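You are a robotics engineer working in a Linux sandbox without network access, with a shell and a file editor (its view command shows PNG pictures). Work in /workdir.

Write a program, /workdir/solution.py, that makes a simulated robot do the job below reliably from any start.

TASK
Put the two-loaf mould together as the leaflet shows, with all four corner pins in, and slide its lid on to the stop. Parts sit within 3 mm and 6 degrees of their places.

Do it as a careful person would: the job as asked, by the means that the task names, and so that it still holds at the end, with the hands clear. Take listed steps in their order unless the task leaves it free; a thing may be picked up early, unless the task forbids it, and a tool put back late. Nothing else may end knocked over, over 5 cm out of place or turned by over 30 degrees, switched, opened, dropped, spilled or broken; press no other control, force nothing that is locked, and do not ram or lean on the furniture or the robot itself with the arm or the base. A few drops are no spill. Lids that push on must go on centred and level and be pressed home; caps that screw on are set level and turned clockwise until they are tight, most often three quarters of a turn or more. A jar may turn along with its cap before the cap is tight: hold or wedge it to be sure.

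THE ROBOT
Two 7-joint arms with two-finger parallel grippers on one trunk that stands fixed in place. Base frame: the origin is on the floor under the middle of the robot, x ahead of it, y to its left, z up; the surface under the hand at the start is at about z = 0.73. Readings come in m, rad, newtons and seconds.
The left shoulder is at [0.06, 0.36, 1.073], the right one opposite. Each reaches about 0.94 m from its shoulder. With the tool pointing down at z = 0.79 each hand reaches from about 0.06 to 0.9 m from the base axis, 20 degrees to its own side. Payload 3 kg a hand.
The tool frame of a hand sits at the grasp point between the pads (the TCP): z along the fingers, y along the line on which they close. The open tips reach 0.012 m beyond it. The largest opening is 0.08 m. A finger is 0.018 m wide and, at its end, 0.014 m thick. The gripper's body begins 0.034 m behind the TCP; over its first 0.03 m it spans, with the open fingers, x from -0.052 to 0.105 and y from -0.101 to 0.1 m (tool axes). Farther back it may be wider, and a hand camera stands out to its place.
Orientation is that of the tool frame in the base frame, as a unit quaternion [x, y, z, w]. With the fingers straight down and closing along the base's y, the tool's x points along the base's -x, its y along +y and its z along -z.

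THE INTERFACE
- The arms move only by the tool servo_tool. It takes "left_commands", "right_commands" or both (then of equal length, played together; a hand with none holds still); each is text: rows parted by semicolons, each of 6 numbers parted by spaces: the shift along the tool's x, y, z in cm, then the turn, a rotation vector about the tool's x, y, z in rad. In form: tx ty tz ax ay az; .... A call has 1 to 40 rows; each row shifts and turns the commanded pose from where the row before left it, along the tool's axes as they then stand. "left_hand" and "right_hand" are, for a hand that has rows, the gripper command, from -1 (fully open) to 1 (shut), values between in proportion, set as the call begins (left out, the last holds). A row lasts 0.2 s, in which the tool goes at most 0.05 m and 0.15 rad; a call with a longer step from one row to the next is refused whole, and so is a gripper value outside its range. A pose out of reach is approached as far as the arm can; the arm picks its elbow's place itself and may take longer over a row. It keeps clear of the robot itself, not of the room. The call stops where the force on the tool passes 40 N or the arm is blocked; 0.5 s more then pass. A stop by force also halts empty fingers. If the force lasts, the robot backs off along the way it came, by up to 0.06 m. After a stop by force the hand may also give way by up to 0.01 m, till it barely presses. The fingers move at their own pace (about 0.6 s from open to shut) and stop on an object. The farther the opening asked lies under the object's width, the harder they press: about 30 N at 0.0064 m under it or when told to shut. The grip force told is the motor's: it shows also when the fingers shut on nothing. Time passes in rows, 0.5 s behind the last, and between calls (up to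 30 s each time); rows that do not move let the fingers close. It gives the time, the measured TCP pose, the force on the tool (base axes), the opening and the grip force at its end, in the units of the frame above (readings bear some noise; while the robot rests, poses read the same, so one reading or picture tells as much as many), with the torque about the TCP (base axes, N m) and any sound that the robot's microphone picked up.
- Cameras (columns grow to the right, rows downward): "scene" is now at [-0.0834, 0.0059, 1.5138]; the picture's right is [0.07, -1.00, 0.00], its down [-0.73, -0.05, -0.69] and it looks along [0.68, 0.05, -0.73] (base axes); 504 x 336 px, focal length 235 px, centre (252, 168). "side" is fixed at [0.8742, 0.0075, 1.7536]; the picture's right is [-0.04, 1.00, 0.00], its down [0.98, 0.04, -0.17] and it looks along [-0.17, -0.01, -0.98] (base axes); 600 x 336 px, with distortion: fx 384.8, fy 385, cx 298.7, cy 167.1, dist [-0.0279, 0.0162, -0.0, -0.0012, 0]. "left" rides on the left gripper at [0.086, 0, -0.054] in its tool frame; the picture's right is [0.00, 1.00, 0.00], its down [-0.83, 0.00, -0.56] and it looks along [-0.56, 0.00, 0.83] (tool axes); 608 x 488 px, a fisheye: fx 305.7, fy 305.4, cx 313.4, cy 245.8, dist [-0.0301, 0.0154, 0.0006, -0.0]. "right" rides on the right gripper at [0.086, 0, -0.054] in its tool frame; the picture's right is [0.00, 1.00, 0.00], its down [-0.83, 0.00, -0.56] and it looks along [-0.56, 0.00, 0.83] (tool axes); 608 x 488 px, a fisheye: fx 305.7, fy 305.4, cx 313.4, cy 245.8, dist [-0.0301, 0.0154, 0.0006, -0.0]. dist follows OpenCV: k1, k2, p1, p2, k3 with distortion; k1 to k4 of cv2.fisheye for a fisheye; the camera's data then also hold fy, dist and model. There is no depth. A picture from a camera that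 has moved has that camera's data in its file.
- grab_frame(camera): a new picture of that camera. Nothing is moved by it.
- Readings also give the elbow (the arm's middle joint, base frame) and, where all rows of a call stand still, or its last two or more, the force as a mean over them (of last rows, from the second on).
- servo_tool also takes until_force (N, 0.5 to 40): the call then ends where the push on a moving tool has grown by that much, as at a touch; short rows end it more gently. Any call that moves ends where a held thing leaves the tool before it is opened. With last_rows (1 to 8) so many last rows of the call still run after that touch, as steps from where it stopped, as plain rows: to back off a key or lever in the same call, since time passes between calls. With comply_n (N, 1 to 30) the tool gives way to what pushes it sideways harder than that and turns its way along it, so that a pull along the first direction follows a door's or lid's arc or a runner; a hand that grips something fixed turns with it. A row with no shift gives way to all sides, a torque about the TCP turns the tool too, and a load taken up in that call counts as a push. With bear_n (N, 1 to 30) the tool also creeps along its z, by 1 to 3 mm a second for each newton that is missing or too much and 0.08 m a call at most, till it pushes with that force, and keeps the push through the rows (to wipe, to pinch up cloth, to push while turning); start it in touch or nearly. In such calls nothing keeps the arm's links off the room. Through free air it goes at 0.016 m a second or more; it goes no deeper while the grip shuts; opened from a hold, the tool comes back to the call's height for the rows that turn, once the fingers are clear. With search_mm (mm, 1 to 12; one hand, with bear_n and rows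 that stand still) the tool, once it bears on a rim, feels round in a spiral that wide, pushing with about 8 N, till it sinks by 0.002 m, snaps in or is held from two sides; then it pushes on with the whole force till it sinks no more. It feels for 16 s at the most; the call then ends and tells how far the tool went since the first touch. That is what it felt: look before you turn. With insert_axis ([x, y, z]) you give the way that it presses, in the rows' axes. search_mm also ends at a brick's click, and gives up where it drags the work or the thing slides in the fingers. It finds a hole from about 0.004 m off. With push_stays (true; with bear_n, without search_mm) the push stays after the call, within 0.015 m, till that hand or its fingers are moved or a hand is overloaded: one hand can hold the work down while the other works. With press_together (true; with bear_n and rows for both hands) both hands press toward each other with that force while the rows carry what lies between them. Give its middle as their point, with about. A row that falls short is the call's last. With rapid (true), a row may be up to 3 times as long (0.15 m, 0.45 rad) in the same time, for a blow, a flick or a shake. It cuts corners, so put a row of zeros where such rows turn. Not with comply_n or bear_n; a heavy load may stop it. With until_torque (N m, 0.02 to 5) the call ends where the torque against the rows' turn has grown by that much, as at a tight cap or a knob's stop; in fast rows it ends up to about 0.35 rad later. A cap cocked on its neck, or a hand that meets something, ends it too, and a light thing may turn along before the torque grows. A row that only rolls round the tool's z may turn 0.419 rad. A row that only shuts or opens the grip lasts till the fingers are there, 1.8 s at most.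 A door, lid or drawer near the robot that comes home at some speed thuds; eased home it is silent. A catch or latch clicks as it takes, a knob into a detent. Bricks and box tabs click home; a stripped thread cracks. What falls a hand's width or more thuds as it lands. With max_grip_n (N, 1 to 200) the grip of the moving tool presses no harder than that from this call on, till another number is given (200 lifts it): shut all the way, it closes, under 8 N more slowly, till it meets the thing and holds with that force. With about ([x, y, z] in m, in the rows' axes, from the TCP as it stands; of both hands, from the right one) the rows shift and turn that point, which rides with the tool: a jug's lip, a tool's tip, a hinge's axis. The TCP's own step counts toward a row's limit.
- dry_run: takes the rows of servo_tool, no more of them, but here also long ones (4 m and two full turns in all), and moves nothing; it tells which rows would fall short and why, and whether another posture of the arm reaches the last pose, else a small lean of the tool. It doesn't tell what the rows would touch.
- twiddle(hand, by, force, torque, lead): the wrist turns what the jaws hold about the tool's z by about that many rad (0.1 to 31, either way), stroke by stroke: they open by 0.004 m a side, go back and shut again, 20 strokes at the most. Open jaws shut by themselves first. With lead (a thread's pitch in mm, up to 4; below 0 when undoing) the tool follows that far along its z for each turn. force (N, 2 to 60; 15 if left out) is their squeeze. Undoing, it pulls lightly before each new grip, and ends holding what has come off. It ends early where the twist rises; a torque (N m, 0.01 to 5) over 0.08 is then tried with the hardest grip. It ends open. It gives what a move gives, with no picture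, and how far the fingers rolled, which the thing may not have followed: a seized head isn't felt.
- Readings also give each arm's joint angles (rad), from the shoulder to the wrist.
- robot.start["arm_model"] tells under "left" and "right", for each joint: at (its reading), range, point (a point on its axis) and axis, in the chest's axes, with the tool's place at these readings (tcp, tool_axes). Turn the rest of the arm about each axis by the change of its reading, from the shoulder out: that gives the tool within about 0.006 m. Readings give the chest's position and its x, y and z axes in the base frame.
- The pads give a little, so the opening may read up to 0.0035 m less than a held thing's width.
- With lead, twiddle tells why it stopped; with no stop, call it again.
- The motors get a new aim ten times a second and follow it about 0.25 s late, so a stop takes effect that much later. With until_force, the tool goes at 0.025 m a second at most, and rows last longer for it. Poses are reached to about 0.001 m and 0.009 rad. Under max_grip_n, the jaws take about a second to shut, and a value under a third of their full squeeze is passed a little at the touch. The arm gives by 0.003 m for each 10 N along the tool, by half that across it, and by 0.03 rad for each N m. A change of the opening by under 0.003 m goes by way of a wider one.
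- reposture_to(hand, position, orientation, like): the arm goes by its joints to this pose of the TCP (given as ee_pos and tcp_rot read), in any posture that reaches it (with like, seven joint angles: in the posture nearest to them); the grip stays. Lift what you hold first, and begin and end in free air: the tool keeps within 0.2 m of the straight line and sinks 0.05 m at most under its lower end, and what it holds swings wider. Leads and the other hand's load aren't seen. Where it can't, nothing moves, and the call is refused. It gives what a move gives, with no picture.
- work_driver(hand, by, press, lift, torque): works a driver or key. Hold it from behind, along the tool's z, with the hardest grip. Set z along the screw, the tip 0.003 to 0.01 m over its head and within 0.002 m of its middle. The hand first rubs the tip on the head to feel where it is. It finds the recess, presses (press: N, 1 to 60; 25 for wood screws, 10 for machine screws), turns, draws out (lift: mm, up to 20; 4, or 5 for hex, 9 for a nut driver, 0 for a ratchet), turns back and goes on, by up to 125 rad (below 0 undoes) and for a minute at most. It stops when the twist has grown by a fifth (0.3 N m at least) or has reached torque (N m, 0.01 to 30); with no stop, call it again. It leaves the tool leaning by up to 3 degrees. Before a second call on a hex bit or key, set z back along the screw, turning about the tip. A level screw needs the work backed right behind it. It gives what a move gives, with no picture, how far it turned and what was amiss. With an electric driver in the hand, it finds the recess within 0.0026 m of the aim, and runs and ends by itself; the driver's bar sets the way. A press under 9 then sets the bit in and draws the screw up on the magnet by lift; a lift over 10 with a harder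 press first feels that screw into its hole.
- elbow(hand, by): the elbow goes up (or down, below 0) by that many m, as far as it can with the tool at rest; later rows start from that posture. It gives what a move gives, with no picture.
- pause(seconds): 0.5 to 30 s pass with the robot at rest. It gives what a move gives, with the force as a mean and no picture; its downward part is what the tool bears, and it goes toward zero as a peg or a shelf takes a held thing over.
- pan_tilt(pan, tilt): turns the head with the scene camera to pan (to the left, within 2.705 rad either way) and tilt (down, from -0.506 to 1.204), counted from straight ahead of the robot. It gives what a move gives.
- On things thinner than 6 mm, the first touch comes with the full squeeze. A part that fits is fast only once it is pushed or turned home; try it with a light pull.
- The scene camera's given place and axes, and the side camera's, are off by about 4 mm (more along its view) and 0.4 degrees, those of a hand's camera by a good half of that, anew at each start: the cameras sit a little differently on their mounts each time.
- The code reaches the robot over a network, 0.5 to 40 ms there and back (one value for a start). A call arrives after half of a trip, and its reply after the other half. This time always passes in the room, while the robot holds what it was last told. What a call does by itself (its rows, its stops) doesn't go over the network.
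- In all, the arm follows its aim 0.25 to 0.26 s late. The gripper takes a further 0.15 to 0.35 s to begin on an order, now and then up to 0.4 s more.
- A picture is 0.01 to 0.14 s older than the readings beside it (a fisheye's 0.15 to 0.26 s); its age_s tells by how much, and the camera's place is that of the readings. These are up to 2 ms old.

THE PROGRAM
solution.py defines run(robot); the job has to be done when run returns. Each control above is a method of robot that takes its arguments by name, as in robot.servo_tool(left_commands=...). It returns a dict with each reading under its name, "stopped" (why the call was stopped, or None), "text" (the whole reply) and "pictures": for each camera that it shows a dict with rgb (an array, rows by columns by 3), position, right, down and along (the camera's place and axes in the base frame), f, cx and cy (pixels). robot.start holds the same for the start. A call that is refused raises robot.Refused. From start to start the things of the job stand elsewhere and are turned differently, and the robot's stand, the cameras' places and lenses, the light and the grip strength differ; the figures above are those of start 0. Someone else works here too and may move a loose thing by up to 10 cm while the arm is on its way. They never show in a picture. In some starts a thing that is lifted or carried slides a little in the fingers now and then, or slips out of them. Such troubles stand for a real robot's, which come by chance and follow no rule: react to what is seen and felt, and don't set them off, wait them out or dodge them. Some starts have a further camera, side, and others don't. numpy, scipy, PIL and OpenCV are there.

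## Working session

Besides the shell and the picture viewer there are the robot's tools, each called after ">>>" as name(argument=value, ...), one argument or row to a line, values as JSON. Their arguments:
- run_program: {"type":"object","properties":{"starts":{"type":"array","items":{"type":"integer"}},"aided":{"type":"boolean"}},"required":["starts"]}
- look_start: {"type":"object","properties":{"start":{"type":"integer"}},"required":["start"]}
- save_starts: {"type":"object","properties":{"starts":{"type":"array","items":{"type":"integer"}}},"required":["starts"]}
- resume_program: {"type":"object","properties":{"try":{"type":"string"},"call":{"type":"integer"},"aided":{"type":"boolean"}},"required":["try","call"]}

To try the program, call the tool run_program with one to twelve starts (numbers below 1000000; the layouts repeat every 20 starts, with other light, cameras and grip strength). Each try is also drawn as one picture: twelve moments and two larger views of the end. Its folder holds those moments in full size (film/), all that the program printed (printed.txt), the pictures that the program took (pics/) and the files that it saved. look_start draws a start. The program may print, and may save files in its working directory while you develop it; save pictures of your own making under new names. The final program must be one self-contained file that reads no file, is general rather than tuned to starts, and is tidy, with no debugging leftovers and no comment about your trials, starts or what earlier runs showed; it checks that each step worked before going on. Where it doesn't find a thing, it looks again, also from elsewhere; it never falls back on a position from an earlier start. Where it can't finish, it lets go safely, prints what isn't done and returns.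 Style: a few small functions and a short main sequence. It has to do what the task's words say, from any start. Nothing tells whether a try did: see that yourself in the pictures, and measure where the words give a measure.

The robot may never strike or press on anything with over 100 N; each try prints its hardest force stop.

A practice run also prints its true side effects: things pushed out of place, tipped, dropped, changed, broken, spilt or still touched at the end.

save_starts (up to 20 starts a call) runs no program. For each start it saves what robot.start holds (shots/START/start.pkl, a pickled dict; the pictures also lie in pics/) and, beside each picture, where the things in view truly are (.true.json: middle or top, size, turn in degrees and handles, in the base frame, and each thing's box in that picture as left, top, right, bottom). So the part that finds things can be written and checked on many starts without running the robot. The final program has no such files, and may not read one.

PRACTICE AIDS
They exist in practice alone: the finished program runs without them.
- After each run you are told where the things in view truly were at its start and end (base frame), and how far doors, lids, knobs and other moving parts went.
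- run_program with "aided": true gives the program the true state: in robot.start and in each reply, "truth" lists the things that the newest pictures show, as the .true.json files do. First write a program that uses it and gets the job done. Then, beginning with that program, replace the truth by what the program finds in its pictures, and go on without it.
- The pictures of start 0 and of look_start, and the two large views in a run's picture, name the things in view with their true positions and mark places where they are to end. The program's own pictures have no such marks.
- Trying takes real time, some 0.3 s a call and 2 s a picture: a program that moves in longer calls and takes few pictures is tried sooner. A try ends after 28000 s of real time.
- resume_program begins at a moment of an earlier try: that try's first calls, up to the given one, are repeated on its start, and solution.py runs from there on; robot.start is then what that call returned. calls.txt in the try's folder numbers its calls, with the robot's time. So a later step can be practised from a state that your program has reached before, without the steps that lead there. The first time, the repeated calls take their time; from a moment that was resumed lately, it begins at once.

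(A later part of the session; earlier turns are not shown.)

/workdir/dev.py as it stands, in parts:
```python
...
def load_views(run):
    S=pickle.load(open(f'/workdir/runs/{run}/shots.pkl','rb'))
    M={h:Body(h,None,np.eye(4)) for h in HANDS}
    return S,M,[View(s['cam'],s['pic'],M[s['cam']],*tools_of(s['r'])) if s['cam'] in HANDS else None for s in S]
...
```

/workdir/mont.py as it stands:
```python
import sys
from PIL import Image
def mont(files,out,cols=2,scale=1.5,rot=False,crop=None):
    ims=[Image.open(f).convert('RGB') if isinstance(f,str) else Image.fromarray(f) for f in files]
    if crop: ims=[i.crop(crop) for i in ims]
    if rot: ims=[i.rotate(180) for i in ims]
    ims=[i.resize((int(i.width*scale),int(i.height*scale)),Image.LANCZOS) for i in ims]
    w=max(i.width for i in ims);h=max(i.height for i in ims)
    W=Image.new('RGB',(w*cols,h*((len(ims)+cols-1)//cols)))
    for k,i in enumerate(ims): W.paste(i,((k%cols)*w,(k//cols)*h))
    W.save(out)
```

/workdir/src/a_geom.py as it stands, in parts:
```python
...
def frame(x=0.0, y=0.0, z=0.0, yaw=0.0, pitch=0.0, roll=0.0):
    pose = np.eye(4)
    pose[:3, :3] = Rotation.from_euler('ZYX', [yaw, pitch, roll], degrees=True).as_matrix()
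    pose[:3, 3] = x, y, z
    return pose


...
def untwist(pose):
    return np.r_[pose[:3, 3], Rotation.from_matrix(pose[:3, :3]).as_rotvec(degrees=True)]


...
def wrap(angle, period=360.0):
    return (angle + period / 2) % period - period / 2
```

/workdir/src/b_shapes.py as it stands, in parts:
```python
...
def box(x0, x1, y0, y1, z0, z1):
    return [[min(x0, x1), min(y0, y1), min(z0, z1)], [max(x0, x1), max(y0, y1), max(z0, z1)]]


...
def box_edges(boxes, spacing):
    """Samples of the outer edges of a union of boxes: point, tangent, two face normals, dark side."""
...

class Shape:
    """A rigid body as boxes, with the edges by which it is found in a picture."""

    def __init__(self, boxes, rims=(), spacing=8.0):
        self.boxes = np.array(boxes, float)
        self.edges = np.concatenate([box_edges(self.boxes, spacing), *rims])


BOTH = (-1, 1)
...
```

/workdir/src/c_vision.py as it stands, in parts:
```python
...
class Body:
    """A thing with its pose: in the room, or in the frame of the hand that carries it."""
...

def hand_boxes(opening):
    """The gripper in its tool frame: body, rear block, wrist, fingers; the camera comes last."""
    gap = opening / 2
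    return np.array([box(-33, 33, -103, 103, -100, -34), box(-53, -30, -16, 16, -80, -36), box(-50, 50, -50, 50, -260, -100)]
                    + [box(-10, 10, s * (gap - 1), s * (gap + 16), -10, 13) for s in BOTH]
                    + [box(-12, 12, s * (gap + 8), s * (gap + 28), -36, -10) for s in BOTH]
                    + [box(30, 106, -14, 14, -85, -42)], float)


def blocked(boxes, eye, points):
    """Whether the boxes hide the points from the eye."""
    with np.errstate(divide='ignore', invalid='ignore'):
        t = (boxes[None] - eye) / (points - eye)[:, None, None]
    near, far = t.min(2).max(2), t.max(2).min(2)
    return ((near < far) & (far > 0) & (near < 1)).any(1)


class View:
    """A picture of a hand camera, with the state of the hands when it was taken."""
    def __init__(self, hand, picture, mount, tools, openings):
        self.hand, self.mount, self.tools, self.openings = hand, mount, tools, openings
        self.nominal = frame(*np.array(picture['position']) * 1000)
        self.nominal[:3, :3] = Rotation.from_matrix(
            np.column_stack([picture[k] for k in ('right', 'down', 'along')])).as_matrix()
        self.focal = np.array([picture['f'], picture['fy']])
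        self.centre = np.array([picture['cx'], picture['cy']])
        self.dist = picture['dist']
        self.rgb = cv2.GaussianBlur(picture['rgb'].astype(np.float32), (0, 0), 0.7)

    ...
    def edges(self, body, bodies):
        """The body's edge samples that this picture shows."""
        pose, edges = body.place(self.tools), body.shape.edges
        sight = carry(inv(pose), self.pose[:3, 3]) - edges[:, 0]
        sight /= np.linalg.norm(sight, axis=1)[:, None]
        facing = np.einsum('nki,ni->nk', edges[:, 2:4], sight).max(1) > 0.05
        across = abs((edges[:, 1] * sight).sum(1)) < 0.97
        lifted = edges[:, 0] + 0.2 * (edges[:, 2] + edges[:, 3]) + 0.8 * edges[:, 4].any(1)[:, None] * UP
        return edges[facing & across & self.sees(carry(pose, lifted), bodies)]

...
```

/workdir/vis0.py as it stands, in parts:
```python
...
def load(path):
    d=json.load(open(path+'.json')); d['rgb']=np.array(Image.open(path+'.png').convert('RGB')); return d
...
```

```bash
cd /workdir; cat > t.py <<'E'
from dev import *
S,M,V=load_views('006_start0')
P,MM=pickle.load(open('s0fit.pkl','rb'))
B=[Body(n,s,P[n]) for n,s in dict(base=BASE,lid=LID,rack=RACK,e1=END,e2=END,d=DIVIDER).items()]
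for i,v in enumerate(V):
    keep=M[v.hand].pose=MM[v.hand]
    q=fit([v],B,B,{M[v.hand]:(3,3,3,1,1,1)},(3,2,2,2))
    print(i,round(q,2),'true-reported',untwist(inv(keep)@M[v.hand].pose),' rep',untwist(inv(V[1].nominal)@v.nominal),' mount',untwist(inv(inv(V[1].tools['right'])@V[1].nominal)@inv(v.tools['right'])@v.nominal))
E
python3 t.py
```

```text
0 0.89 true-reported [-0.05 -0.69  0.23 -0.16 -0.01 -0.1 ]  rep [ 0.01  0.13  0.21  0.01  0.   -0.01]  mount [ 0.05  0.07  0.05  0.01  0.   -0.01]
1 0.9 true-reported [ 0.2  -0.61 -0.08 -0.2  -0.04 -0.1 ]  rep [ 0.  0.  0. -0.  0.  0.]  mount [ 0. -0. -0.  0. -0.  0.]
2 0.88 true-reported [ 0.96 -0.08  0.69 -0.43 -0.18 -0.23]  rep [-0.14 -0.16  1.59  0.02  0.02 -0.  ]  mount [ 0.    0.11 -0.17  0.02  0.02 -0.  ]
3 0.88 true-reported [ 0.2  -0.68 -0.05 -0.2  -0.03 -0.09]  rep [-0.03  0.1   1.52  0.01  0.01 -0.  ]  mount [ 0.    0.11 -0.17  0.01  0.01 -0.  ]
4 0.89 true-reported [ 0.14 -1.31 -0.32 -0.25 -0.15 -0.19]  rep [ 1.16  0.16  0.84 -0.03 -0.07  0.  ]  mount [ 0.23  0.4   0.1   0.07 -0.02  0.04]
5 0.89 true-reported [ 0.22 -0.95 -0.16 -0.21 -0.04 -0.11]  rep [ 1.12  0.21  1.    0.02 -0.01  0.02]  mount [ 0.15  0.27  0.06  0.02 -0.01  0.02]
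6 0.89 true-reported [ 0.06 -1.35  0.05 -0.09  0.08  0.02]  rep [ 0.4   0.85 -0.02  0.03  0.1   0.02]  mount [ 0.49  0.35 -0.23 -0.12 -0.08 -0.1 ]
7 0.88 true-reported [ 0.14 -0.56 -0.13 -0.2  -0.02 -0.09]  rep [ 0.34  0.09  0.55  0.01  0.   -0.  ]  mount [ 0.13  0.01 -0.13 -0.05  0.08  0.05]
8 0.88 true-reported [ 0.4   0.11  1.05 -0.2  -0.07 -0.14]  rep [ 1.16  0.04  1.   -0.08  0.01 -0.04]  mount [-0.03  0.26  0.12  0.01  0.    0.07]
9 0.88 true-reported [ 0.01 -0.64 -0.28 -0.2  -0.02 -0.09]  rep [ 0.76 -0.14  1.48  0.01  0.   -0.  ]  mount [ 0.36  0.02  0.01  0.01  0.   -0.  ]
10 0.89 true-reported [ 0.12 -1.58 -0.59 -0.19  0.01 -0.07]  rep [ 0.23  0.19  2.55  0.11 -0.03  0.02]  mount [ 0.06  0.06 -0.04 -0.05  0.    0.04]
11 0.89 true-reported [ 0.14 -0.63 -0.01 -0.19 -0.01 -0.1 ]  rep [-0.05  0.19  2.43  0.01 -0.   -0.01]  mount [-0.14  0.2  -0.35  0.01 -0.   -0.01]
12 0.89 true-reported [ 1.36 -0.29  0.05 -0.22 -0.47  0.57]  rep [ 0.49  1.14  0.9   0.33  0.01 -0.51]  mount [ 0.33  0.26 -0.42  0.05 -0.08  0.05]
13 0.88 true-reported [ 0.14 -0.79 -0.07 -0.21 -0.01 -0.08]  rep [ 0.63  1.17  0.92  0.3  -0.1  -0.33]  mount [ 0.09  0.14 -0.26  0.03 -0.01 -0.03]
14 0.88 true-reported [-0.46 -1.01 -0.38 -0.21  0.09 -0.21]  rep [ 0.33  0.06  1.62 -0.04 -0.08 -0.28]  mount [ 0.22  0.13 -0.29  0.1  -0.01  0.  ]
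15 0.89 true-reported [ 0.22 -0.68 -0.1  -0.2  -0.02 -0.08]  rep [-0.14 -0.16  1.59 -0.01  0.01 -0.41]  mount [ 0.25 -0.04 -0.12 -0.03  0.02  0.03]
16 0.89 true-reported [ 0.31 -1.36  0.38 -0.56  0.17  0.03]  rep [ 1.22  1.19  1.3   0.2  -0.31 -0.2 ]  mount [ 0.33  0.13  0.14 -0.03  0.02  0.03]
17 0.89 true-reported [ 0.18 -0.64 -0.2  -0.19 -0.03 -0.1 ]  rep [ 1.16  0.82  1.29  0.25 -0.33 -0.24]  mount [ 0.09  0.02 -0.05  0.02 -0.   -0.01]
18 0.89 true-reported [-1.01 -1.05 -0.06 -0.15  0.51  0.32]  rep [ 1.13  0.74  0.63  0.17 -0.2  -0.27]  mount [-0.01 -0.03 -0.25  0.1   0.03  0.01]
19 0.9 true-reported [ 0.12 -0.67  0.05 -0.19 -0.03 -0.09]  rep [ 0.98  0.46  0.56  0.2  -0.12 -0.25]  mount [ 0.12  0.26 -0.36  0.03  0.01  0.08]
20 0.88 true-reported [ 0.71 -0.58  0.17 -0.18  0.06 -0.1 ]  rep [ 0.81  0.93  1.49  0.3  -0.12 -0.34]  mount [ 0.01  0.12  0.07 -0.03  0.05  0.01]
21 0.89 true-reported [ 0.17 -0.79 -0.2  -0.21 -0.05 -0.07]  rep [ 0.85  0.82  1.41  0.3  -0.16 -0.36]  mount [ 0.09  0.08  0.05 -0.03  0.01 -0.01]
```

```bash
cd /workdir
python3 - <<'E'
import re
s=open('/workdir/src/c_vision.py').read()
a=s.index('def hand_boxes');b=s.index('def blocked')
s=s[:a]+'''def hand_boxes(opening):
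    """The gripper in its upright frame: body, front block, wrist and fingers; the camera comes last."""
    gap = opening / 2
    return np.array([box(-33, 33, -103, 103, 34, 100), box(30, 53, -16, 16, 36, 80), box(-50, 50, -50, 50, 100, 260)]
                    + [box(-10, 10, s * (gap - 1), s * (gap + 16), -13, 10) for s in BOTH]
                    + [box(-12, 12, s * (gap + 8), s * (gap + 28), 10, 36) for s in BOTH]
                    + [box(-106, -30, -14, 14, 42, 85)], float)


'''+s[b:]
s=s.replace('''        facing = np.einsum('nki,ni->nk', edges[:, 2:4], sight).max(1) > 0.05
''','''        faces = np.einsum('nki,ni->nk', edges[:, 2:4], sight)
        smooth = abs((edges[:, 2] * edges[:, 3]).sum(1) - 0.9) < 0.09
        facing = np.where(smooth, faces.prod(1) < 0, faces.max(1) > 0.05)
''')
open('/workdir/src/c_vision.py','w').write(s)
s=open('/workdir/src/b_shapes.py').read()
s=s.replace('''class Shape:''','''def rod(radius, z0, z1):
    """Samples of an upright round rod, of which only the outline shows."""
    def outward(angle):
        return np.array([np.cos(angle), np.sin(angle), 0])
    half = np.pi / 16
    return np.array([[radius * outward(a) + z * UP, UP, outward(a - half), outward(a + half), 0 * UP]
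                     for a in np.arange(16) * 2 * half for z in np.arange(z0, z1, 2.0)])


def collar(radius, z, face):
    """Samples of the round edge of a rod's upper (face 1) or lower (face -1) end."""
    outward = [np.array([np.cos(a), np.sin(a), 0]) for a in np.arange(20) * np.pi / 10]
    return np.array([[radius * o + z * UP, np.cross(UP, o), o, face * UP, 0 * UP] for o in outward])


class Shape:''')
s=s.replace('''        self.edges = np.concatenate([box_edges(self.boxes, spacing), *rims])''','''        self.edges = np.concatenate([box_edges(self.boxes, spacing), *extra] if spacing else extra)''').replace('rims=()','extra=()')
s=s.replace('''RACK =''','''PIN = Shape([box(-5.5, 5.5, -5.5, 5.5, 0, 28), box(-2.3, 2.3, -2.3, 2.3, -38, 0)],
            [rod(8, 2, 27), collar(7.6, 29.6, 1), collar(7.8, 0.2, -1), rod(3.5, -35, -1)], spacing=None)
RACK =''')
open('/workdir/src/b_shapes.py','w').write(s)
s=open('/workdir/dev.py').read()
s=s.replace("as_matrix()\n    return T","as_matrix()@np.diag([-1,1,-1])\n    return T")
open('/workdir/dev.py','w').write(s)
E
cat > src/d_rig.py <<'E'
# ---------------------------------------------------------------- the robot

FLIP = np.diag([-1.0, 1.0, -1.0, 1.0])       # from a hand's upright frame (z up, camera at -x) to its tool frame
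WRIST_MIDDLE = {'left': -70, 'right': 60}    # the yaw in the middle of each wrist's range
STILL = '0 0 0 0 0 0'


def hand_at(x, y, z, yaw=0.0, lean=0.0):
    return frame(x, y, z, yaw, -lean)


def coordinates(hand, pose):
    yaw, pitch, roll = Rotation.from_matrix(pose[:3, :3]).as_euler('ZYX', degrees=True)
    return np.r_[pose[:3, 3], WRIST_MIDDLE[hand] + wrap(yaw - WRIST_MIDDLE[hand]), pitch, roll]


class Rig:
    """The robot: moves its hands to poses, keeps the readings and takes pictures."""

    def __init__(self, robot):
        self.robot, self.state = robot, robot.start
        self.aim = self.tools()
        self.mounts = {hand: Body('camera', pose=np.eye(4)) for hand in HANDS}
        self.settled = True

    def tool(self, hand):
        pose = frame(*np.array(self.state[hand + '_ee_pos']) * 1000)
        pose[:3, :3] = Rotation.from_quat(self.state[hand + '_tcp_rot']).as_matrix()
        return pose @ FLIP

    def tools(self):
        return {hand: self.tool(hand) for hand in HANDS}

    def opening(self, hand):
        return self.state[hand + '_width'] * 1000

    def force(self, hand):
        return np.array(self.state[hand + '_wrist_force'])

    def settle(self):
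        if not self.settled:
            self.state, self.settled = self.robot.pause(seconds=0.9), True

    def look(self, hand):
        self.settle()
        picture = self.robot.grab_frame(camera=hand)['pictures'][hand]
        return View(hand, picture, self.mounts[hand], self.tools(), {h: self.opening(h) for h in HANDS})

    def move(self, hand, *goals, step=35.0, opening=None, rest=0, **options):
        """Leads the aim through the goals in rows of at most step mm. False if the robot stopped on the way."""
        path = [self.aim[hand]]
        for goal in goals:
            start, end = coordinates(hand, path[-1]), coordinates(hand, goal)
            count = int(max(np.linalg.norm((end - start)[:3]) / step, np.linalg.norm((end - start)[3:]) / 7)) + 1
            path += [frame(*c) for c in np.linspace(start, end, count + 1)[1:]]
        path += [path[-1]] * rest
        if opening is not None:
            options[hand + '_hand'] = 1 - opening / 40
        self.settled = False
        for first in range(0, len(path) - 1, 40):
            piece = path[first:first + 41]
            rows = [untwist(FLIP @ inv(a) @ b @ FLIP) * np.repeat([0.1, np.pi / 180], 3) for a, b in zip(piece, piece[1:])]
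            options[hand + '_commands'] = ';'.join(' '.join(f'{v:.5f}' for v in row) for row in rows)
            self.state = self.robot.servo_tool(**options)
            self.aim[hand] = piece[-1]
            if self.state['stopped']:
                self.aim[hand] = self.nearest_on(hand, piece)
                return False
        return True

    def nearest_on(self, hand, path):
        """The pose of the path that the hand got to."""
        rows = [coordinates(hand, pose) for pose in path]
        fine = np.concatenate([np.linspace(a, b, 100) for a, b in zip(rows, rows[1:])])
        return frame(*fine[np.linalg.norm(fine - coordinates(hand, self.tool(hand)), axis=1).argmin()])

    def grip(self, hand, opening, **options):
        return self.move(hand, opening=opening, rest=6, **options)


E
cat > hooks.py <<'E'


# ---- dev-only logging
import pickle as _pk, os as _os
_SHOTS=[]
def _wrap():
    mv,lk=Rig.move,Rig.look
    def move(s,h,*g,**k):
        ok=mv(s,h,*g,**k);r=s.state
        c=coordinates(h,s.tool(h));e=c-coordinates(h,g[-1] if g else s.aim[h])
        f=lambda a,n=1:' '.join(f'{v:.{n}f}' for v in a)
        snd=[l for l in r['text'].split('\n') if 'sound' in l or 'hear' in l]
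        print(f"  #{_N[0]} t{r['t']:.0f} {h[0]} [{f(c)}] e[{f(e[:3])}|{f(e[3:])}] F[{f(s.force(h))}] T[{f(r[h+'_wrist_torque'],2)}] w{s.opening(h):.1f}",(r['stopped'] or '')[:90],*snd)
        return ok
    def look(s,h):
        s.settle();rb=s.robot;got={}
        class P:
            def __getattr__(_,n): return getattr(rb,n)
            def grab_frame(_,**k): got['r']=rb.grab_frame(**k);return got['r']
        s.robot=P()
        try: v=lk(s,h)
        finally: s.robot=rb
        v.index=len(_SHOTS);v.truth=got['r'].get('truth')
        _SHOTS.append(dict(cam=h,call=_N[0],pic=got['r']['pictures'][h],truth=v.truth,mount=s.mounts[h].pose.copy(),r={k:x for k,x in s.state.items() if k not in('pictures','arm_model')}))
        print(f'  shot {v.index} {h}')
        return v
    Rig.move,Rig.look=move,look
_N=[0]
class _Count:
    def __init__(s,r): s._r=r;s.start=r.start;s.Refused=r.Refused
    def __getattr__(s,n):
        f=getattr(s._r,n)
        def g(**k): _N[0]+=1;return f(**k)
        return g
_wrap()
_run=run
def run(robot):
    np.set_printoptions(precision=2,suppress=True,linewidth=170)
    try: _run(_Count(robot))
    finally:
        _pk.dump(_SHOTS,open('shots.pkl','wb'))
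        print('\n'*3+'.'*2500)
E
cat > exp.py <<'E'
def run(robot):
    g=Rig(robot);h='right'
    for c in [(740,-120,930,0,10),(790,-70,840,8,0),(780,-80,860,-60,0),(790,-100,840,60,0),(720,-120,880,98,10),(760,-100,860,180,0),(630,-140,830,90,10),(630,-110,850,0,0),(660,-280,860,0,10),(770,-280,860,90,0),(760,-280,850,0,0)]:
        g.move(h,hand_at(*c));g.look(h)
    g.move(h,hand_at(703,-278,850),opening=36);g.look(h)
    g.move(h,hand_at(703,-278,795),step=5,until_force=8);g.grip(h,0);g.look(h)
    g.move(h,hand_at(703,-278,880),step=10);g.look(h)
    g.move(h,hand_at(500,-100,1000,90))
    L='left'
    g.move(L,hand_at(500,100,1005,-90,56));g.move(L,hand_at(500,-30,1005,-90,56));g.look(L)
    g.move(L,hand_at(500,250,1005,-90,20))
    g.move(h,hand_at(703,-278,880),hand_at(703,-278,836));g.move(h,hand_at(703,-278,792),step=4,until_force=8);g.grip(h,36);g.move(h,hand_at(703,-278,900),hand_at(500,-300,1000),opening=None)
    for c in [(700,60,950,0,10),(740,40,880,-45,10),(740,40,880,-80,0),(680,0,880,-180,0),(630,-70,830,-90,10),(720,60,880,60,0),(740,150,860,84,0),(660,200,860,-6,0),(800,200,860,-6,0),(800,200,860,-96,0),(780,200,860,-186,0)]:
        g.move(L,hand_at(*c));g.look(L)
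    g.move(L,hand_at(500,250,1000))
    # draw the base by its slot
    B=frame(833.5,-65.9,746,8)
    g.move(h,B@hand_at(-30,0,80,0,15),opening=60)
    g.move(h,B@hand_at(-30,0,22,0,15))
    g.move(h,B@hand_at(-30,0,8,0,15),step=2,until_force=6);g.look(h)
    z=(inv(B)@g.tool(h))[2,3]
    for x in range(-33,-80,-4):
        g.move(h,B@hand_at(x,0,z-4,0,15),step=4)
    g.look(h)
    g.move(h,B@hand_at(-77,0,80,0,15))
E
cat > build.sh <<'E'
#!/bin/bash
# build.sh [final|dev|exp]
cd /workdir
case $1 in
final) cat src/*.py > solution.py;;
exp) cat src/*.py exp.py hooks.py > solution.py;;
*) cat src/*.py hooks.py > solution.py;;
esac
python3 -m py_compile solution.py
E
chmod +x build.sh; ./build.sh exp
```

```text
(no output)
```

>>> run_program(
  starts=[0],
  aided=true,
)

```text
start 0: the program ran to its end; ended at 155 s after 107 calls; force stops 0; side effects: none; picture: runs/007_start0/film.png
truly, at the start (base frame, m): black mould base middle [0.834, -0.066, 0.738], turned -82.0 degrees; black sliding lid middle [0.628, -0.111, 0.747], turned -88.0 degrees; long mould side middle [0.738, 0.199, 0.776], turned -6.0 degrees; short mould end middle [0.637, 0.14, 0.775], turned -6.0 degrees; long mould side middle [0.743, 0.243, 0.776], turned -6.0 degrees; short mould end middle [0.824, 0.119, 0.775], turned -6.0 degrees; copper divider middle [0.731, 0.138, 0.769], turned -6.0 degrees; brass corner pin middle [0.703, -0.278, 0.771], turned -89.0 degrees; brass corner pin middle [0.748, -0.277, 0.771], turned -89.0 degrees; brass corner pin middle [0.793, -0.276, 0.771], turned -89.0 degrees; brass corner pin middle [0.838, -0.275, 0.771], turned -89.0 degrees; pin holder middle [0.771, -0.277, 0.752], turned 1.0 degrees; red press bar middle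 [0.75, 0.338, 0.76], turned 0.0 degrees; slotted holder middle [0.736, 0.182, 0.745], turned -6.0 degrees; white nozzle middle [0.657, 0.48, 0.75], turned -90.0 degrees; grey clamp plate middle [0.75, 0.406, 0.76], turned 0.0 degrees
truly, at the end (base frame, m): black mould base middle [0.798, -0.07, 0.738], turned -82.0 degrees; black sliding lid middle [0.628, -0.111, 0.747], turned -88.0 degrees; long mould side middle [0.738, 0.199, 0.776], turned -6.0 degrees; short mould end middle [0.637, 0.14, 0.775], turned -6.0 degrees; long mould side middle [0.743, 0.243, 0.776], turned -6.0 degrees; short mould end middle [0.824, 0.119, 0.775], turned -6.0 degrees; copper divider middle [0.731, 0.138, 0.769], turned -6.0 degrees; brass corner pin middle [0.703, -0.278, 0.771], turned -89.0 degrees; brass corner pin middle [0.748, -0.277, 0.771], turned -89.0 degrees; brass corner pin middle [0.793, -0.276, 0.771], turned -89.0 degrees; brass corner pin middle [0.838, -0.275, 0.771], turned -89.0 degrees; pin holder middle [0.771, -0.277, 0.752], turned 1.0 degrees; slotted holder middle [0.736, 0.182, 0.745], turned -6.0 degrees; loaf mould leaflet middle [1.081, -0.101, 0.863], turned -81.0 degrees; red press bar middle [0.75, 0.338, 0.76], turned 0.0 degrees; white nozzle middle [0.657, 0.48, 0.75], turned -90.0 degrees
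................................................................................................................................................................................................................................................................................................................................................................................................................................................................................................................................................................................................................................................................................................................................................................................................................................................................................................................................................................................................................................................................................................................................................................................................................................................................................................................................................................................................................................................................................................................................................................................................................................................................................................................................................................................................................................................................................................................................................................................................................................................................................................................................................................................................................................................................................................................................................................................................................................................................................................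...................................................................................................
```

```bash
cd /workdir; grep -v shot runs/007_start0/printed.txt | sed -n '12,24p;37,56p' | cut -c1-170
```

```text
  #34 t47 r [703.7 -277.7 849.1 0.3 0.1 -0.2] e[0.7 0.3 -0.9|0.3 0.1 -0.2] F[0.3 0.8 -0.2] T[0.01 0.00 0.00] w36.7 
  #37 t51 r [703.1 -278.3 794.9 0.3 0.1 -0.2] e[0.1 -0.3 -0.1|0.3 0.1 -0.2] F[0.6 -0.6 -0.6] T[-0.05 0.00 -0.01] w36.7 
  #38 t53 r [703.0 -278.3 794.8 0.3 0.1 -0.2] e[0.0 -0.3 -0.2|0.3 0.1 -0.2] F[0.5 0.3 0.4] T[-0.03 -0.04 -0.01] w15.6 
  #41 t57 r [703.0 -279.1 879.4 0.3 0.2 -0.2] e[0.0 -1.1 -0.6|0.3 0.2 -0.2] F[1.3 -0.6 -0.4] T[0.02 0.00 0.00] w15.6 
  #44 t62 r [500.4 -100.8 999.0 90.0 0.1 -0.1] e[0.4 -0.8 -1.0|-0.0 0.1 -0.1] F[-0.3 0.2 -1.6] T[0.00 0.05 -0.03] w15.6 
  #45 t65 l [499.8 100.5 1005.2 -89.9 -56.0 -0.1] e[-0.2 0.5 0.2|0.1 0.0 -0.1] F[0.8 0.4 -0.7] T[-0.02 0.05 -0.03] w79.8 
  #46 t67 l [500.0 -29.6 1004.8 -89.9 -55.9 0.1] e[0.0 0.4 -0.2|0.1 0.1 0.1] F[-0.1 0.9 -0.7] T[-0.01 0.01 0.01] w79.8 
  #49 t70 l [500.7 250.0 1006.5 -89.9 -20.1 0.2] e[0.7 0.0 1.5|0.1 -0.1 0.2] F[0.6 -0.1 0.0] T[0.02 -0.01 0.00] w79.8 
  #50 t74 r [703.3 -277.9 835.3 0.2 0.2 0.0] e[0.3 0.1 -0.7|0.2 0.2 0.0] F[-0.5 0.0 -0.3] T[0.00 0.03 0.02] w15.6 
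  #51 t77 r [703.0 -278.1 794.6 0.3 0.2 0.0] e[0.0 -0.1 2.6|0.3 0.2 0.0] F[-0.2 0.4 0.6] T[0.02 -0.01 -0.01] w15.6 stopped in row 12 (right hand): the force on the tool c
  #52 t80 r [703.0 -278.1 794.6 0.3 0.2 0.0] e[0.0 -0.1 0.0|0.3 0.2 0.0] F[1.2 0.2 0.0] T[0.00 -0.02 0.00] w36.4 
  #53 t82 r [500.5 -299.9 999.6 0.3 0.1 0.1] e[0.5 0.1 -0.4|0.3 0.1 0.1] F[0.6 0.5 -0.3] T[0.01 0.04 0.02] w36.4 
  #54 t86 l [701.7 60.3 951.2 0.5 -10.1 -0.2] e[1.7 0.3 1.2|0.5 -0.1 -0.2] F[-0.5 0.4 -0.3] T[0.00 -0.02 -0.01] w79.8 
  #89 t139 r [803.5 -69.0 769.2 8.1 -15.1 0.1] e[-0.3 1.1 1.2|0.1 -0.1 0.1] F[0.1 0.2 0.3] T[0.00 0.05 0.01] w60.4 
  #90 t141 r [803.0 -69.6 760.2 8.1 -15.0 -0.0] e[-0.8 0.5 6.2|0.1 0.0 -0.0] F[-0.6 -0.1 0.7] T[-0.01 -0.01 0.00] w60.4 stopped in row 8 (right hand): the force on the to
  #93 t144 r [801.3 -69.6 760.3 8.1 -15.3 -0.0] e[0.5 0.9 4.1|0.1 -0.3 -0.0] F[2.8 -0.5 4.8] T[-0.08 -0.02 0.06] w60.4 
  #94 t144 r [797.2 -69.9 759.7 8.2 -15.3 -0.1] e[0.3 1.1 3.5|0.2 -0.3 -0.1] F[2.5 0.5 3.1] T[-0.17 -0.10 0.06] w60.4 
  #95 t145 r [793.0 -70.5 758.9 8.1 -15.1 -0.1] e[0.1 1.1 2.7|0.1 -0.1 -0.1] F[1.2 -0.1 3.0] T[-0.08 0.00 0.02] w60.6 
  #96 t146 r [790.1 -71.3 758.7 8.0 -15.4 -0.0] e[1.2 0.9 2.5|-0.0 -0.4 -0.0] F[5.6 -0.5 3.8] T[-0.02 -0.08 0.00] w60.5 
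  #97 t147 r [786.7 -71.7 758.8 8.1 -15.3 -0.0] e[1.7 1.0 2.6|0.1 -0.3 -0.0] F[5.0 0.4 3.9] T[-0.03 -0.05 -0.02] w60.5 
  #98 t148 r [782.2 -72.5 758.6 8.1 -15.4 0.1] e[1.2 0.8 2.4|0.1 -0.4 0.1] F[5.1 0.0 3.0] T[-0.04 -0.04 0.00] w60.4 
  #99 t149 r [779.2 -72.7 758.7 8.1 -15.4 0.1] e[2.1 1.1 2.5|0.1 -0.4 0.1] F[4.9 0.4 2.7] T[-0.04 -0.08 -0.04] w60.4 
  #100 t149 r [774.3 -73.9 758.5 8.1 -15.3 -0.0] e[1.2 0.5 2.3|0.1 -0.3 -0.0] F[5.4 0.3 3.0] T[0.03 -0.06 -0.02] w60.4 
  #101 t150 r [770.8 -74.3 758.6 8.1 -15.4 0.1] e[1.7 0.6 2.4|0.1 -0.4 0.1] F[4.2 0.5 3.4] T[-0.05 -0.08 0.00] w60.4 
  #102 t151 r [767.5 -74.6 758.5 8.1 -15.4 0.1] e[2.3 0.9 2.3|0.1 -0.4 0.1] F[4.5 1.2 3.4] T[0.01 -0.08 0.00] w60.6 
  #103 t152 r [762.9 -75.7 758.7 8.1 -15.3 -0.0] e[1.7 0.4 2.5|0.1 -0.3 -0.0] F[5.3 0.2 3.4] T[0.01 -0.03 0.02] w60.5 
  #104 t153 r [758.5 -76.1 758.7 8.1 -15.4 0.1] e[1.3 0.5 2.5|0.1 -0.4 0.1] F[4.3 -0.1 4.0] T[-0.06 -0.02 0.03] w60.5 
  #107 t155 r [756.2 -76.0 826.3 8.1 -15.0 0.1] e[-1.0 0.6 0.3|0.1 0.0 0.1] F[0.7 0.7 0.0] T[-0.01 0.02 -0.03] w60.5 



..........................................................................................................................................................................
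```

```bash
cd /workdir; ls -la; ls src runs; cat build.sh
```

```text
total 128
drwxr-xr-x  9 agent agent  4096 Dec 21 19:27 .
drwxr-xr-x 22 root  root   4096 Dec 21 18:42 ..
drwxr-xr-x  2 agent agent  4096 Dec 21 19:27 __pycache__
-rwxr-xr-x  1 agent agent   228 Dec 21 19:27 build.sh
-rw-r--r--  1 agent agent   972 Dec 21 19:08 cal0.py
-rw-r--r--  1 agent agent  1245 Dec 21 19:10 cal1.py
-rw-r--r--  1 agent agent   328 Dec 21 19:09 cal_s0.npy
-rw-r--r--  1 agent agent  1405 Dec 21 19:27 dev.py
-rw-r--r--  1 agent agent  1578 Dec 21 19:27 exp.py
-rw-r--r--  1 agent agent  2581 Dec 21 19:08 fit0.py
-rw-r--r--  1 agent agent  1619 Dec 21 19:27 hooks.py
-rw-r--r--  1 agent agent  1354 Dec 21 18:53 lib0.py
-rw-r--r--  1 agent agent  2661 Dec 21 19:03 lib1.py
-rw-r--r--  1 agent agent   572 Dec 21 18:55 mont.py
-rw-r--r--  1 agent agent   291 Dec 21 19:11 ms.py
drwxr-xr-x  2 agent agent  4096 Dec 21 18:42 pics
drwxr-xr-x  8 agent agent  4096 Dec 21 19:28 runs
-rw-r--r--  1 agent agent  1953 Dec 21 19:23 s0fit.pkl
drwxr-xr-x 22 agent agent  4096 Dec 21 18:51 shots
-rw-r--r--  1 agent agent 20077 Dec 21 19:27 solution.py
drwxr-xr-x  2 agent agent  4096 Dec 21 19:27 src
drwxr-xr-x  3 agent agent  4096 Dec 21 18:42 start0
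-rw-r--r--  1 agent agent   991 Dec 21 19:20 surv.py
-rw-r--r--  1 agent agent   512 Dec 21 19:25 t.py
-rw-r--r--  1 agent agent   270 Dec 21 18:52 truth.py
drwxr-xr-x  2 agent agent  4096 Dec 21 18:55 v
-rw-r--r--  1 agent agent  1917 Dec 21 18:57 vis0.py
runs:
002_start0
003_start0
004_start0
005_start0
006_start0
007_start0

src:
a_geom.py
b_shapes.py
c_vision.py
d_rig.py
#!/bin/bash
# build.sh [final|dev|exp]
cd /workdir
case $1 in
final) cat src/*.py > solution.py;;
exp) cat src/*.py exp.py hooks.py > solution.py;;
*) cat src/*.py hooks.py > solution.py;;
esac
python3 -m py_compile solution.py
```

```bash
cd /workdir; cat src/a_geom.py src/b_shapes.py
```

```text
"""Assembles the two-loaf mould and slides its lid on. Lengths are in mm, angles in degrees."""
import cv2
import numpy as np
from scipy.spatial.transform import Rotation

TABLE = 730.0
HANDS = ('left', 'right')
UP = np.array([0.0, 0.0, 1.0])


# ---------------------------------------------------------------- poses

def frame(x=0.0, y=0.0, z=0.0, yaw=0.0, pitch=0.0, roll=0.0):
    pose = np.eye(4)
    pose[:3, :3] = Rotation.from_euler('ZYX', [yaw, pitch, roll], degrees=True).as_matrix()
    pose[:3, 3] = x, y, z
    return pose


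def twist(step):
    """Pose of a small shift (mm) and rotation vector (degrees)."""
    pose = np.eye(4)
    pose[:3, :3] = cv2.Rodrigues(np.radians(step[3:]))[0]
    pose[:3, 3] = step[:3]
    return pose


def untwist(pose):
    return np.r_[pose[:3, 3], Rotation.from_matrix(pose[:3, :3]).as_rotvec(degrees=True)]


def inv(pose):
    return np.linalg.inv(pose)


def carry(pose, points):
    return np.asarray(points, float) @ pose[:3, :3].T + pose[:3, 3]


def shifted(pose, by):
    pose = pose.copy()
    pose[:3, 3] += by
    return pose


def yaw_of(pose):
    return np.degrees(np.arctan2(pose[1, 0], pose[0, 0]))


def wrap(angle, period=360.0):
    return (angle + period / 2) % period - period / 2


# ---------------------------------------------------------------- shapes

def box(x0, x1, y0, y1, z0, z1):
    return [[min(x0, x1), min(y0, y1), min(z0, z1)], [max(x0, x1), max(y0, y1), max(z0, z1)]]


def inside(boxes, points):
    points = points[:, None]
    return ((points > boxes[:, 0]) & (points < boxes[:, 1])).all(2).any(1)


def box_edges(boxes, spacing):
    """Samples of the outer edges of a union of boxes: point, tangent, two face normals, dark side."""
    axes, rows = np.eye(3), []
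    for low, high in boxes:
        for k in range(3):
            i, j, length = (k + 1) % 3, (k + 2) % 3, high[k] - low[k]
            count = int(np.ceil(length / spacing))
            for a in (-1, 1):
                for b in (-1, 1):
                    for t in (np.arange(count) + 0.5) / count:
                        point = (low + high + (high - low) * (a * axes[i] + b * axes[j])) / 2
                        point[k] = low[k] + t * length
                        rows.append([point, axes[k], a * axes[i], b * axes[j], np.zeros(3)])
    rows = np.array(rows)
    step = 0.3 * (rows[:, 2] - rows[:, 3])
    return rows[~inside(boxes, rows[:, 0] + step) & ~inside(boxes, rows[:, 0] - step)]


def rim(points, outward):
    """Samples of the rim of a dark opening in a level face."""
    return np.array([[p, np.cross(UP, o), UP, UP, -np.asarray(o, float)] for p, o in zip(points, outward)])


def hole(x, y, z, radius):
    outward = [(np.cos(a), np.sin(a), 0) for a in np.arange(8) * np.pi / 4]
    return rim((x, y, z) + radius * np.array(outward), outward)


def slot(x, y, z, half_x, half_y):
    def spread(half):
        return np.linspace(2.5 - half, half - 2.5, int(half / 4) + 1)
    return np.concatenate(
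        [rim([(x + t, y + s * half_y, z)], [(0, s, 0)]) for s in (-1, 1) for t in spread(half_x)]
        + [rim([(x + s * half_x, y + t, z)], [(s, 0, 0)]) for s in (-1, 1) for t in spread(half_y)])


def rod(radius, z0, z1):
    """Samples of an upright round rod, of which only the outline shows."""
    def outward(angle):
        return np.array([np.cos(angle), np.sin(angle), 0])
    half = np.pi / 16
    return np.array([[radius * outward(a) + z * UP, UP, outward(a - half), outward(a + half), 0 * UP]
                     for a in np.arange(16) * 2 * half for z in np.arange(z0, z1, 2.0)])


def collar(radius, z, face):
    """Samples of the round edge of a rod's upper (face 1) or lower (face -1) end."""
    outward = [np.array([np.cos(a), np.sin(a), 0]) for a in np.arange(20) * np.pi / 10]
    return np.array([[radius * o + z * UP, np.cross(UP, o), o, face * UP, 0 * UP] for o in outward])


class Shape:
    """A rigid body as boxes, with the edges by which it is found in a picture."""

    def __init__(self, boxes, extra=(), spacing=8.0):
        self.boxes = np.array(boxes, float)
        self.edges = np.concatenate([box_edges(self.boxes, spacing), *extra] if spacing else extra)


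BOTH = (-1, 1)
BASE = Shape([box(-131, 131, -56, 56, -16, 0)],
             [slot(0, 44 * s, -0.7, 81.3, 2.7) for s in BOTH] + [slot(100 * s, 0, -0.7, 2.7, 20.7) for s in BOTH]
             + [hole(117.5 * s, 34 * t, -0.7, 3.9) for s in BOTH for t in BOTH])
SIDE = Shape([box(-104.5, 104.5, -2, 2, 0, 70), box(-80.3, 80.3, -2, 2, -10, 0), box(-100, 100, -8, -2, 67, 70)]
             + [box(104.5 * s, 128 * s, -2, 20, 0, 14) for s in BOTH]
             + [box(2.5 * s, 5.5 * s, 2, 7, 0, 66) for s in BOTH], spacing=6)
END = Shape([box(-41.5, 41.5, -2, 2, 0, 70), box(-20, 20, -2, 2, -10, 0), box(-41.5, 41.5, -28, -2, 14.5, 28)],
            spacing=4)
DIVIDER = Shape([box(-41, 41, -2, 2, 0, 68)], spacing=4)
LID = Shape([box(-107.5, 107.5, -57.5, 57.5, 0, 3), box(104.5, 107.5, -54.5, 54.5, -7, 0), box(-22, 22, -9, 9, 3, 26)]
            + [box(-107.5, 107.5, 54.5 * s, 57.5 * s, -8, 0) for s in BOTH], spacing=6)
PIN = Shape([box(-5.5, 5.5, -5.5, 5.5, 0, 28), box(-2.3, 2.3, -2.3, 2.3, -38, 0)],
            [rod(8, 2, 27), collar(7.6, 29.6, 1), collar(7.8, 0.2, -1), rod(3.5, -35, -1)], spacing=None)
RACK = Shape([box(-145, 145, -77.5, 77.5, 0, 16)])
BLOCK = Shape([box(-90, 90, -30, 30, 0, 45)])
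```

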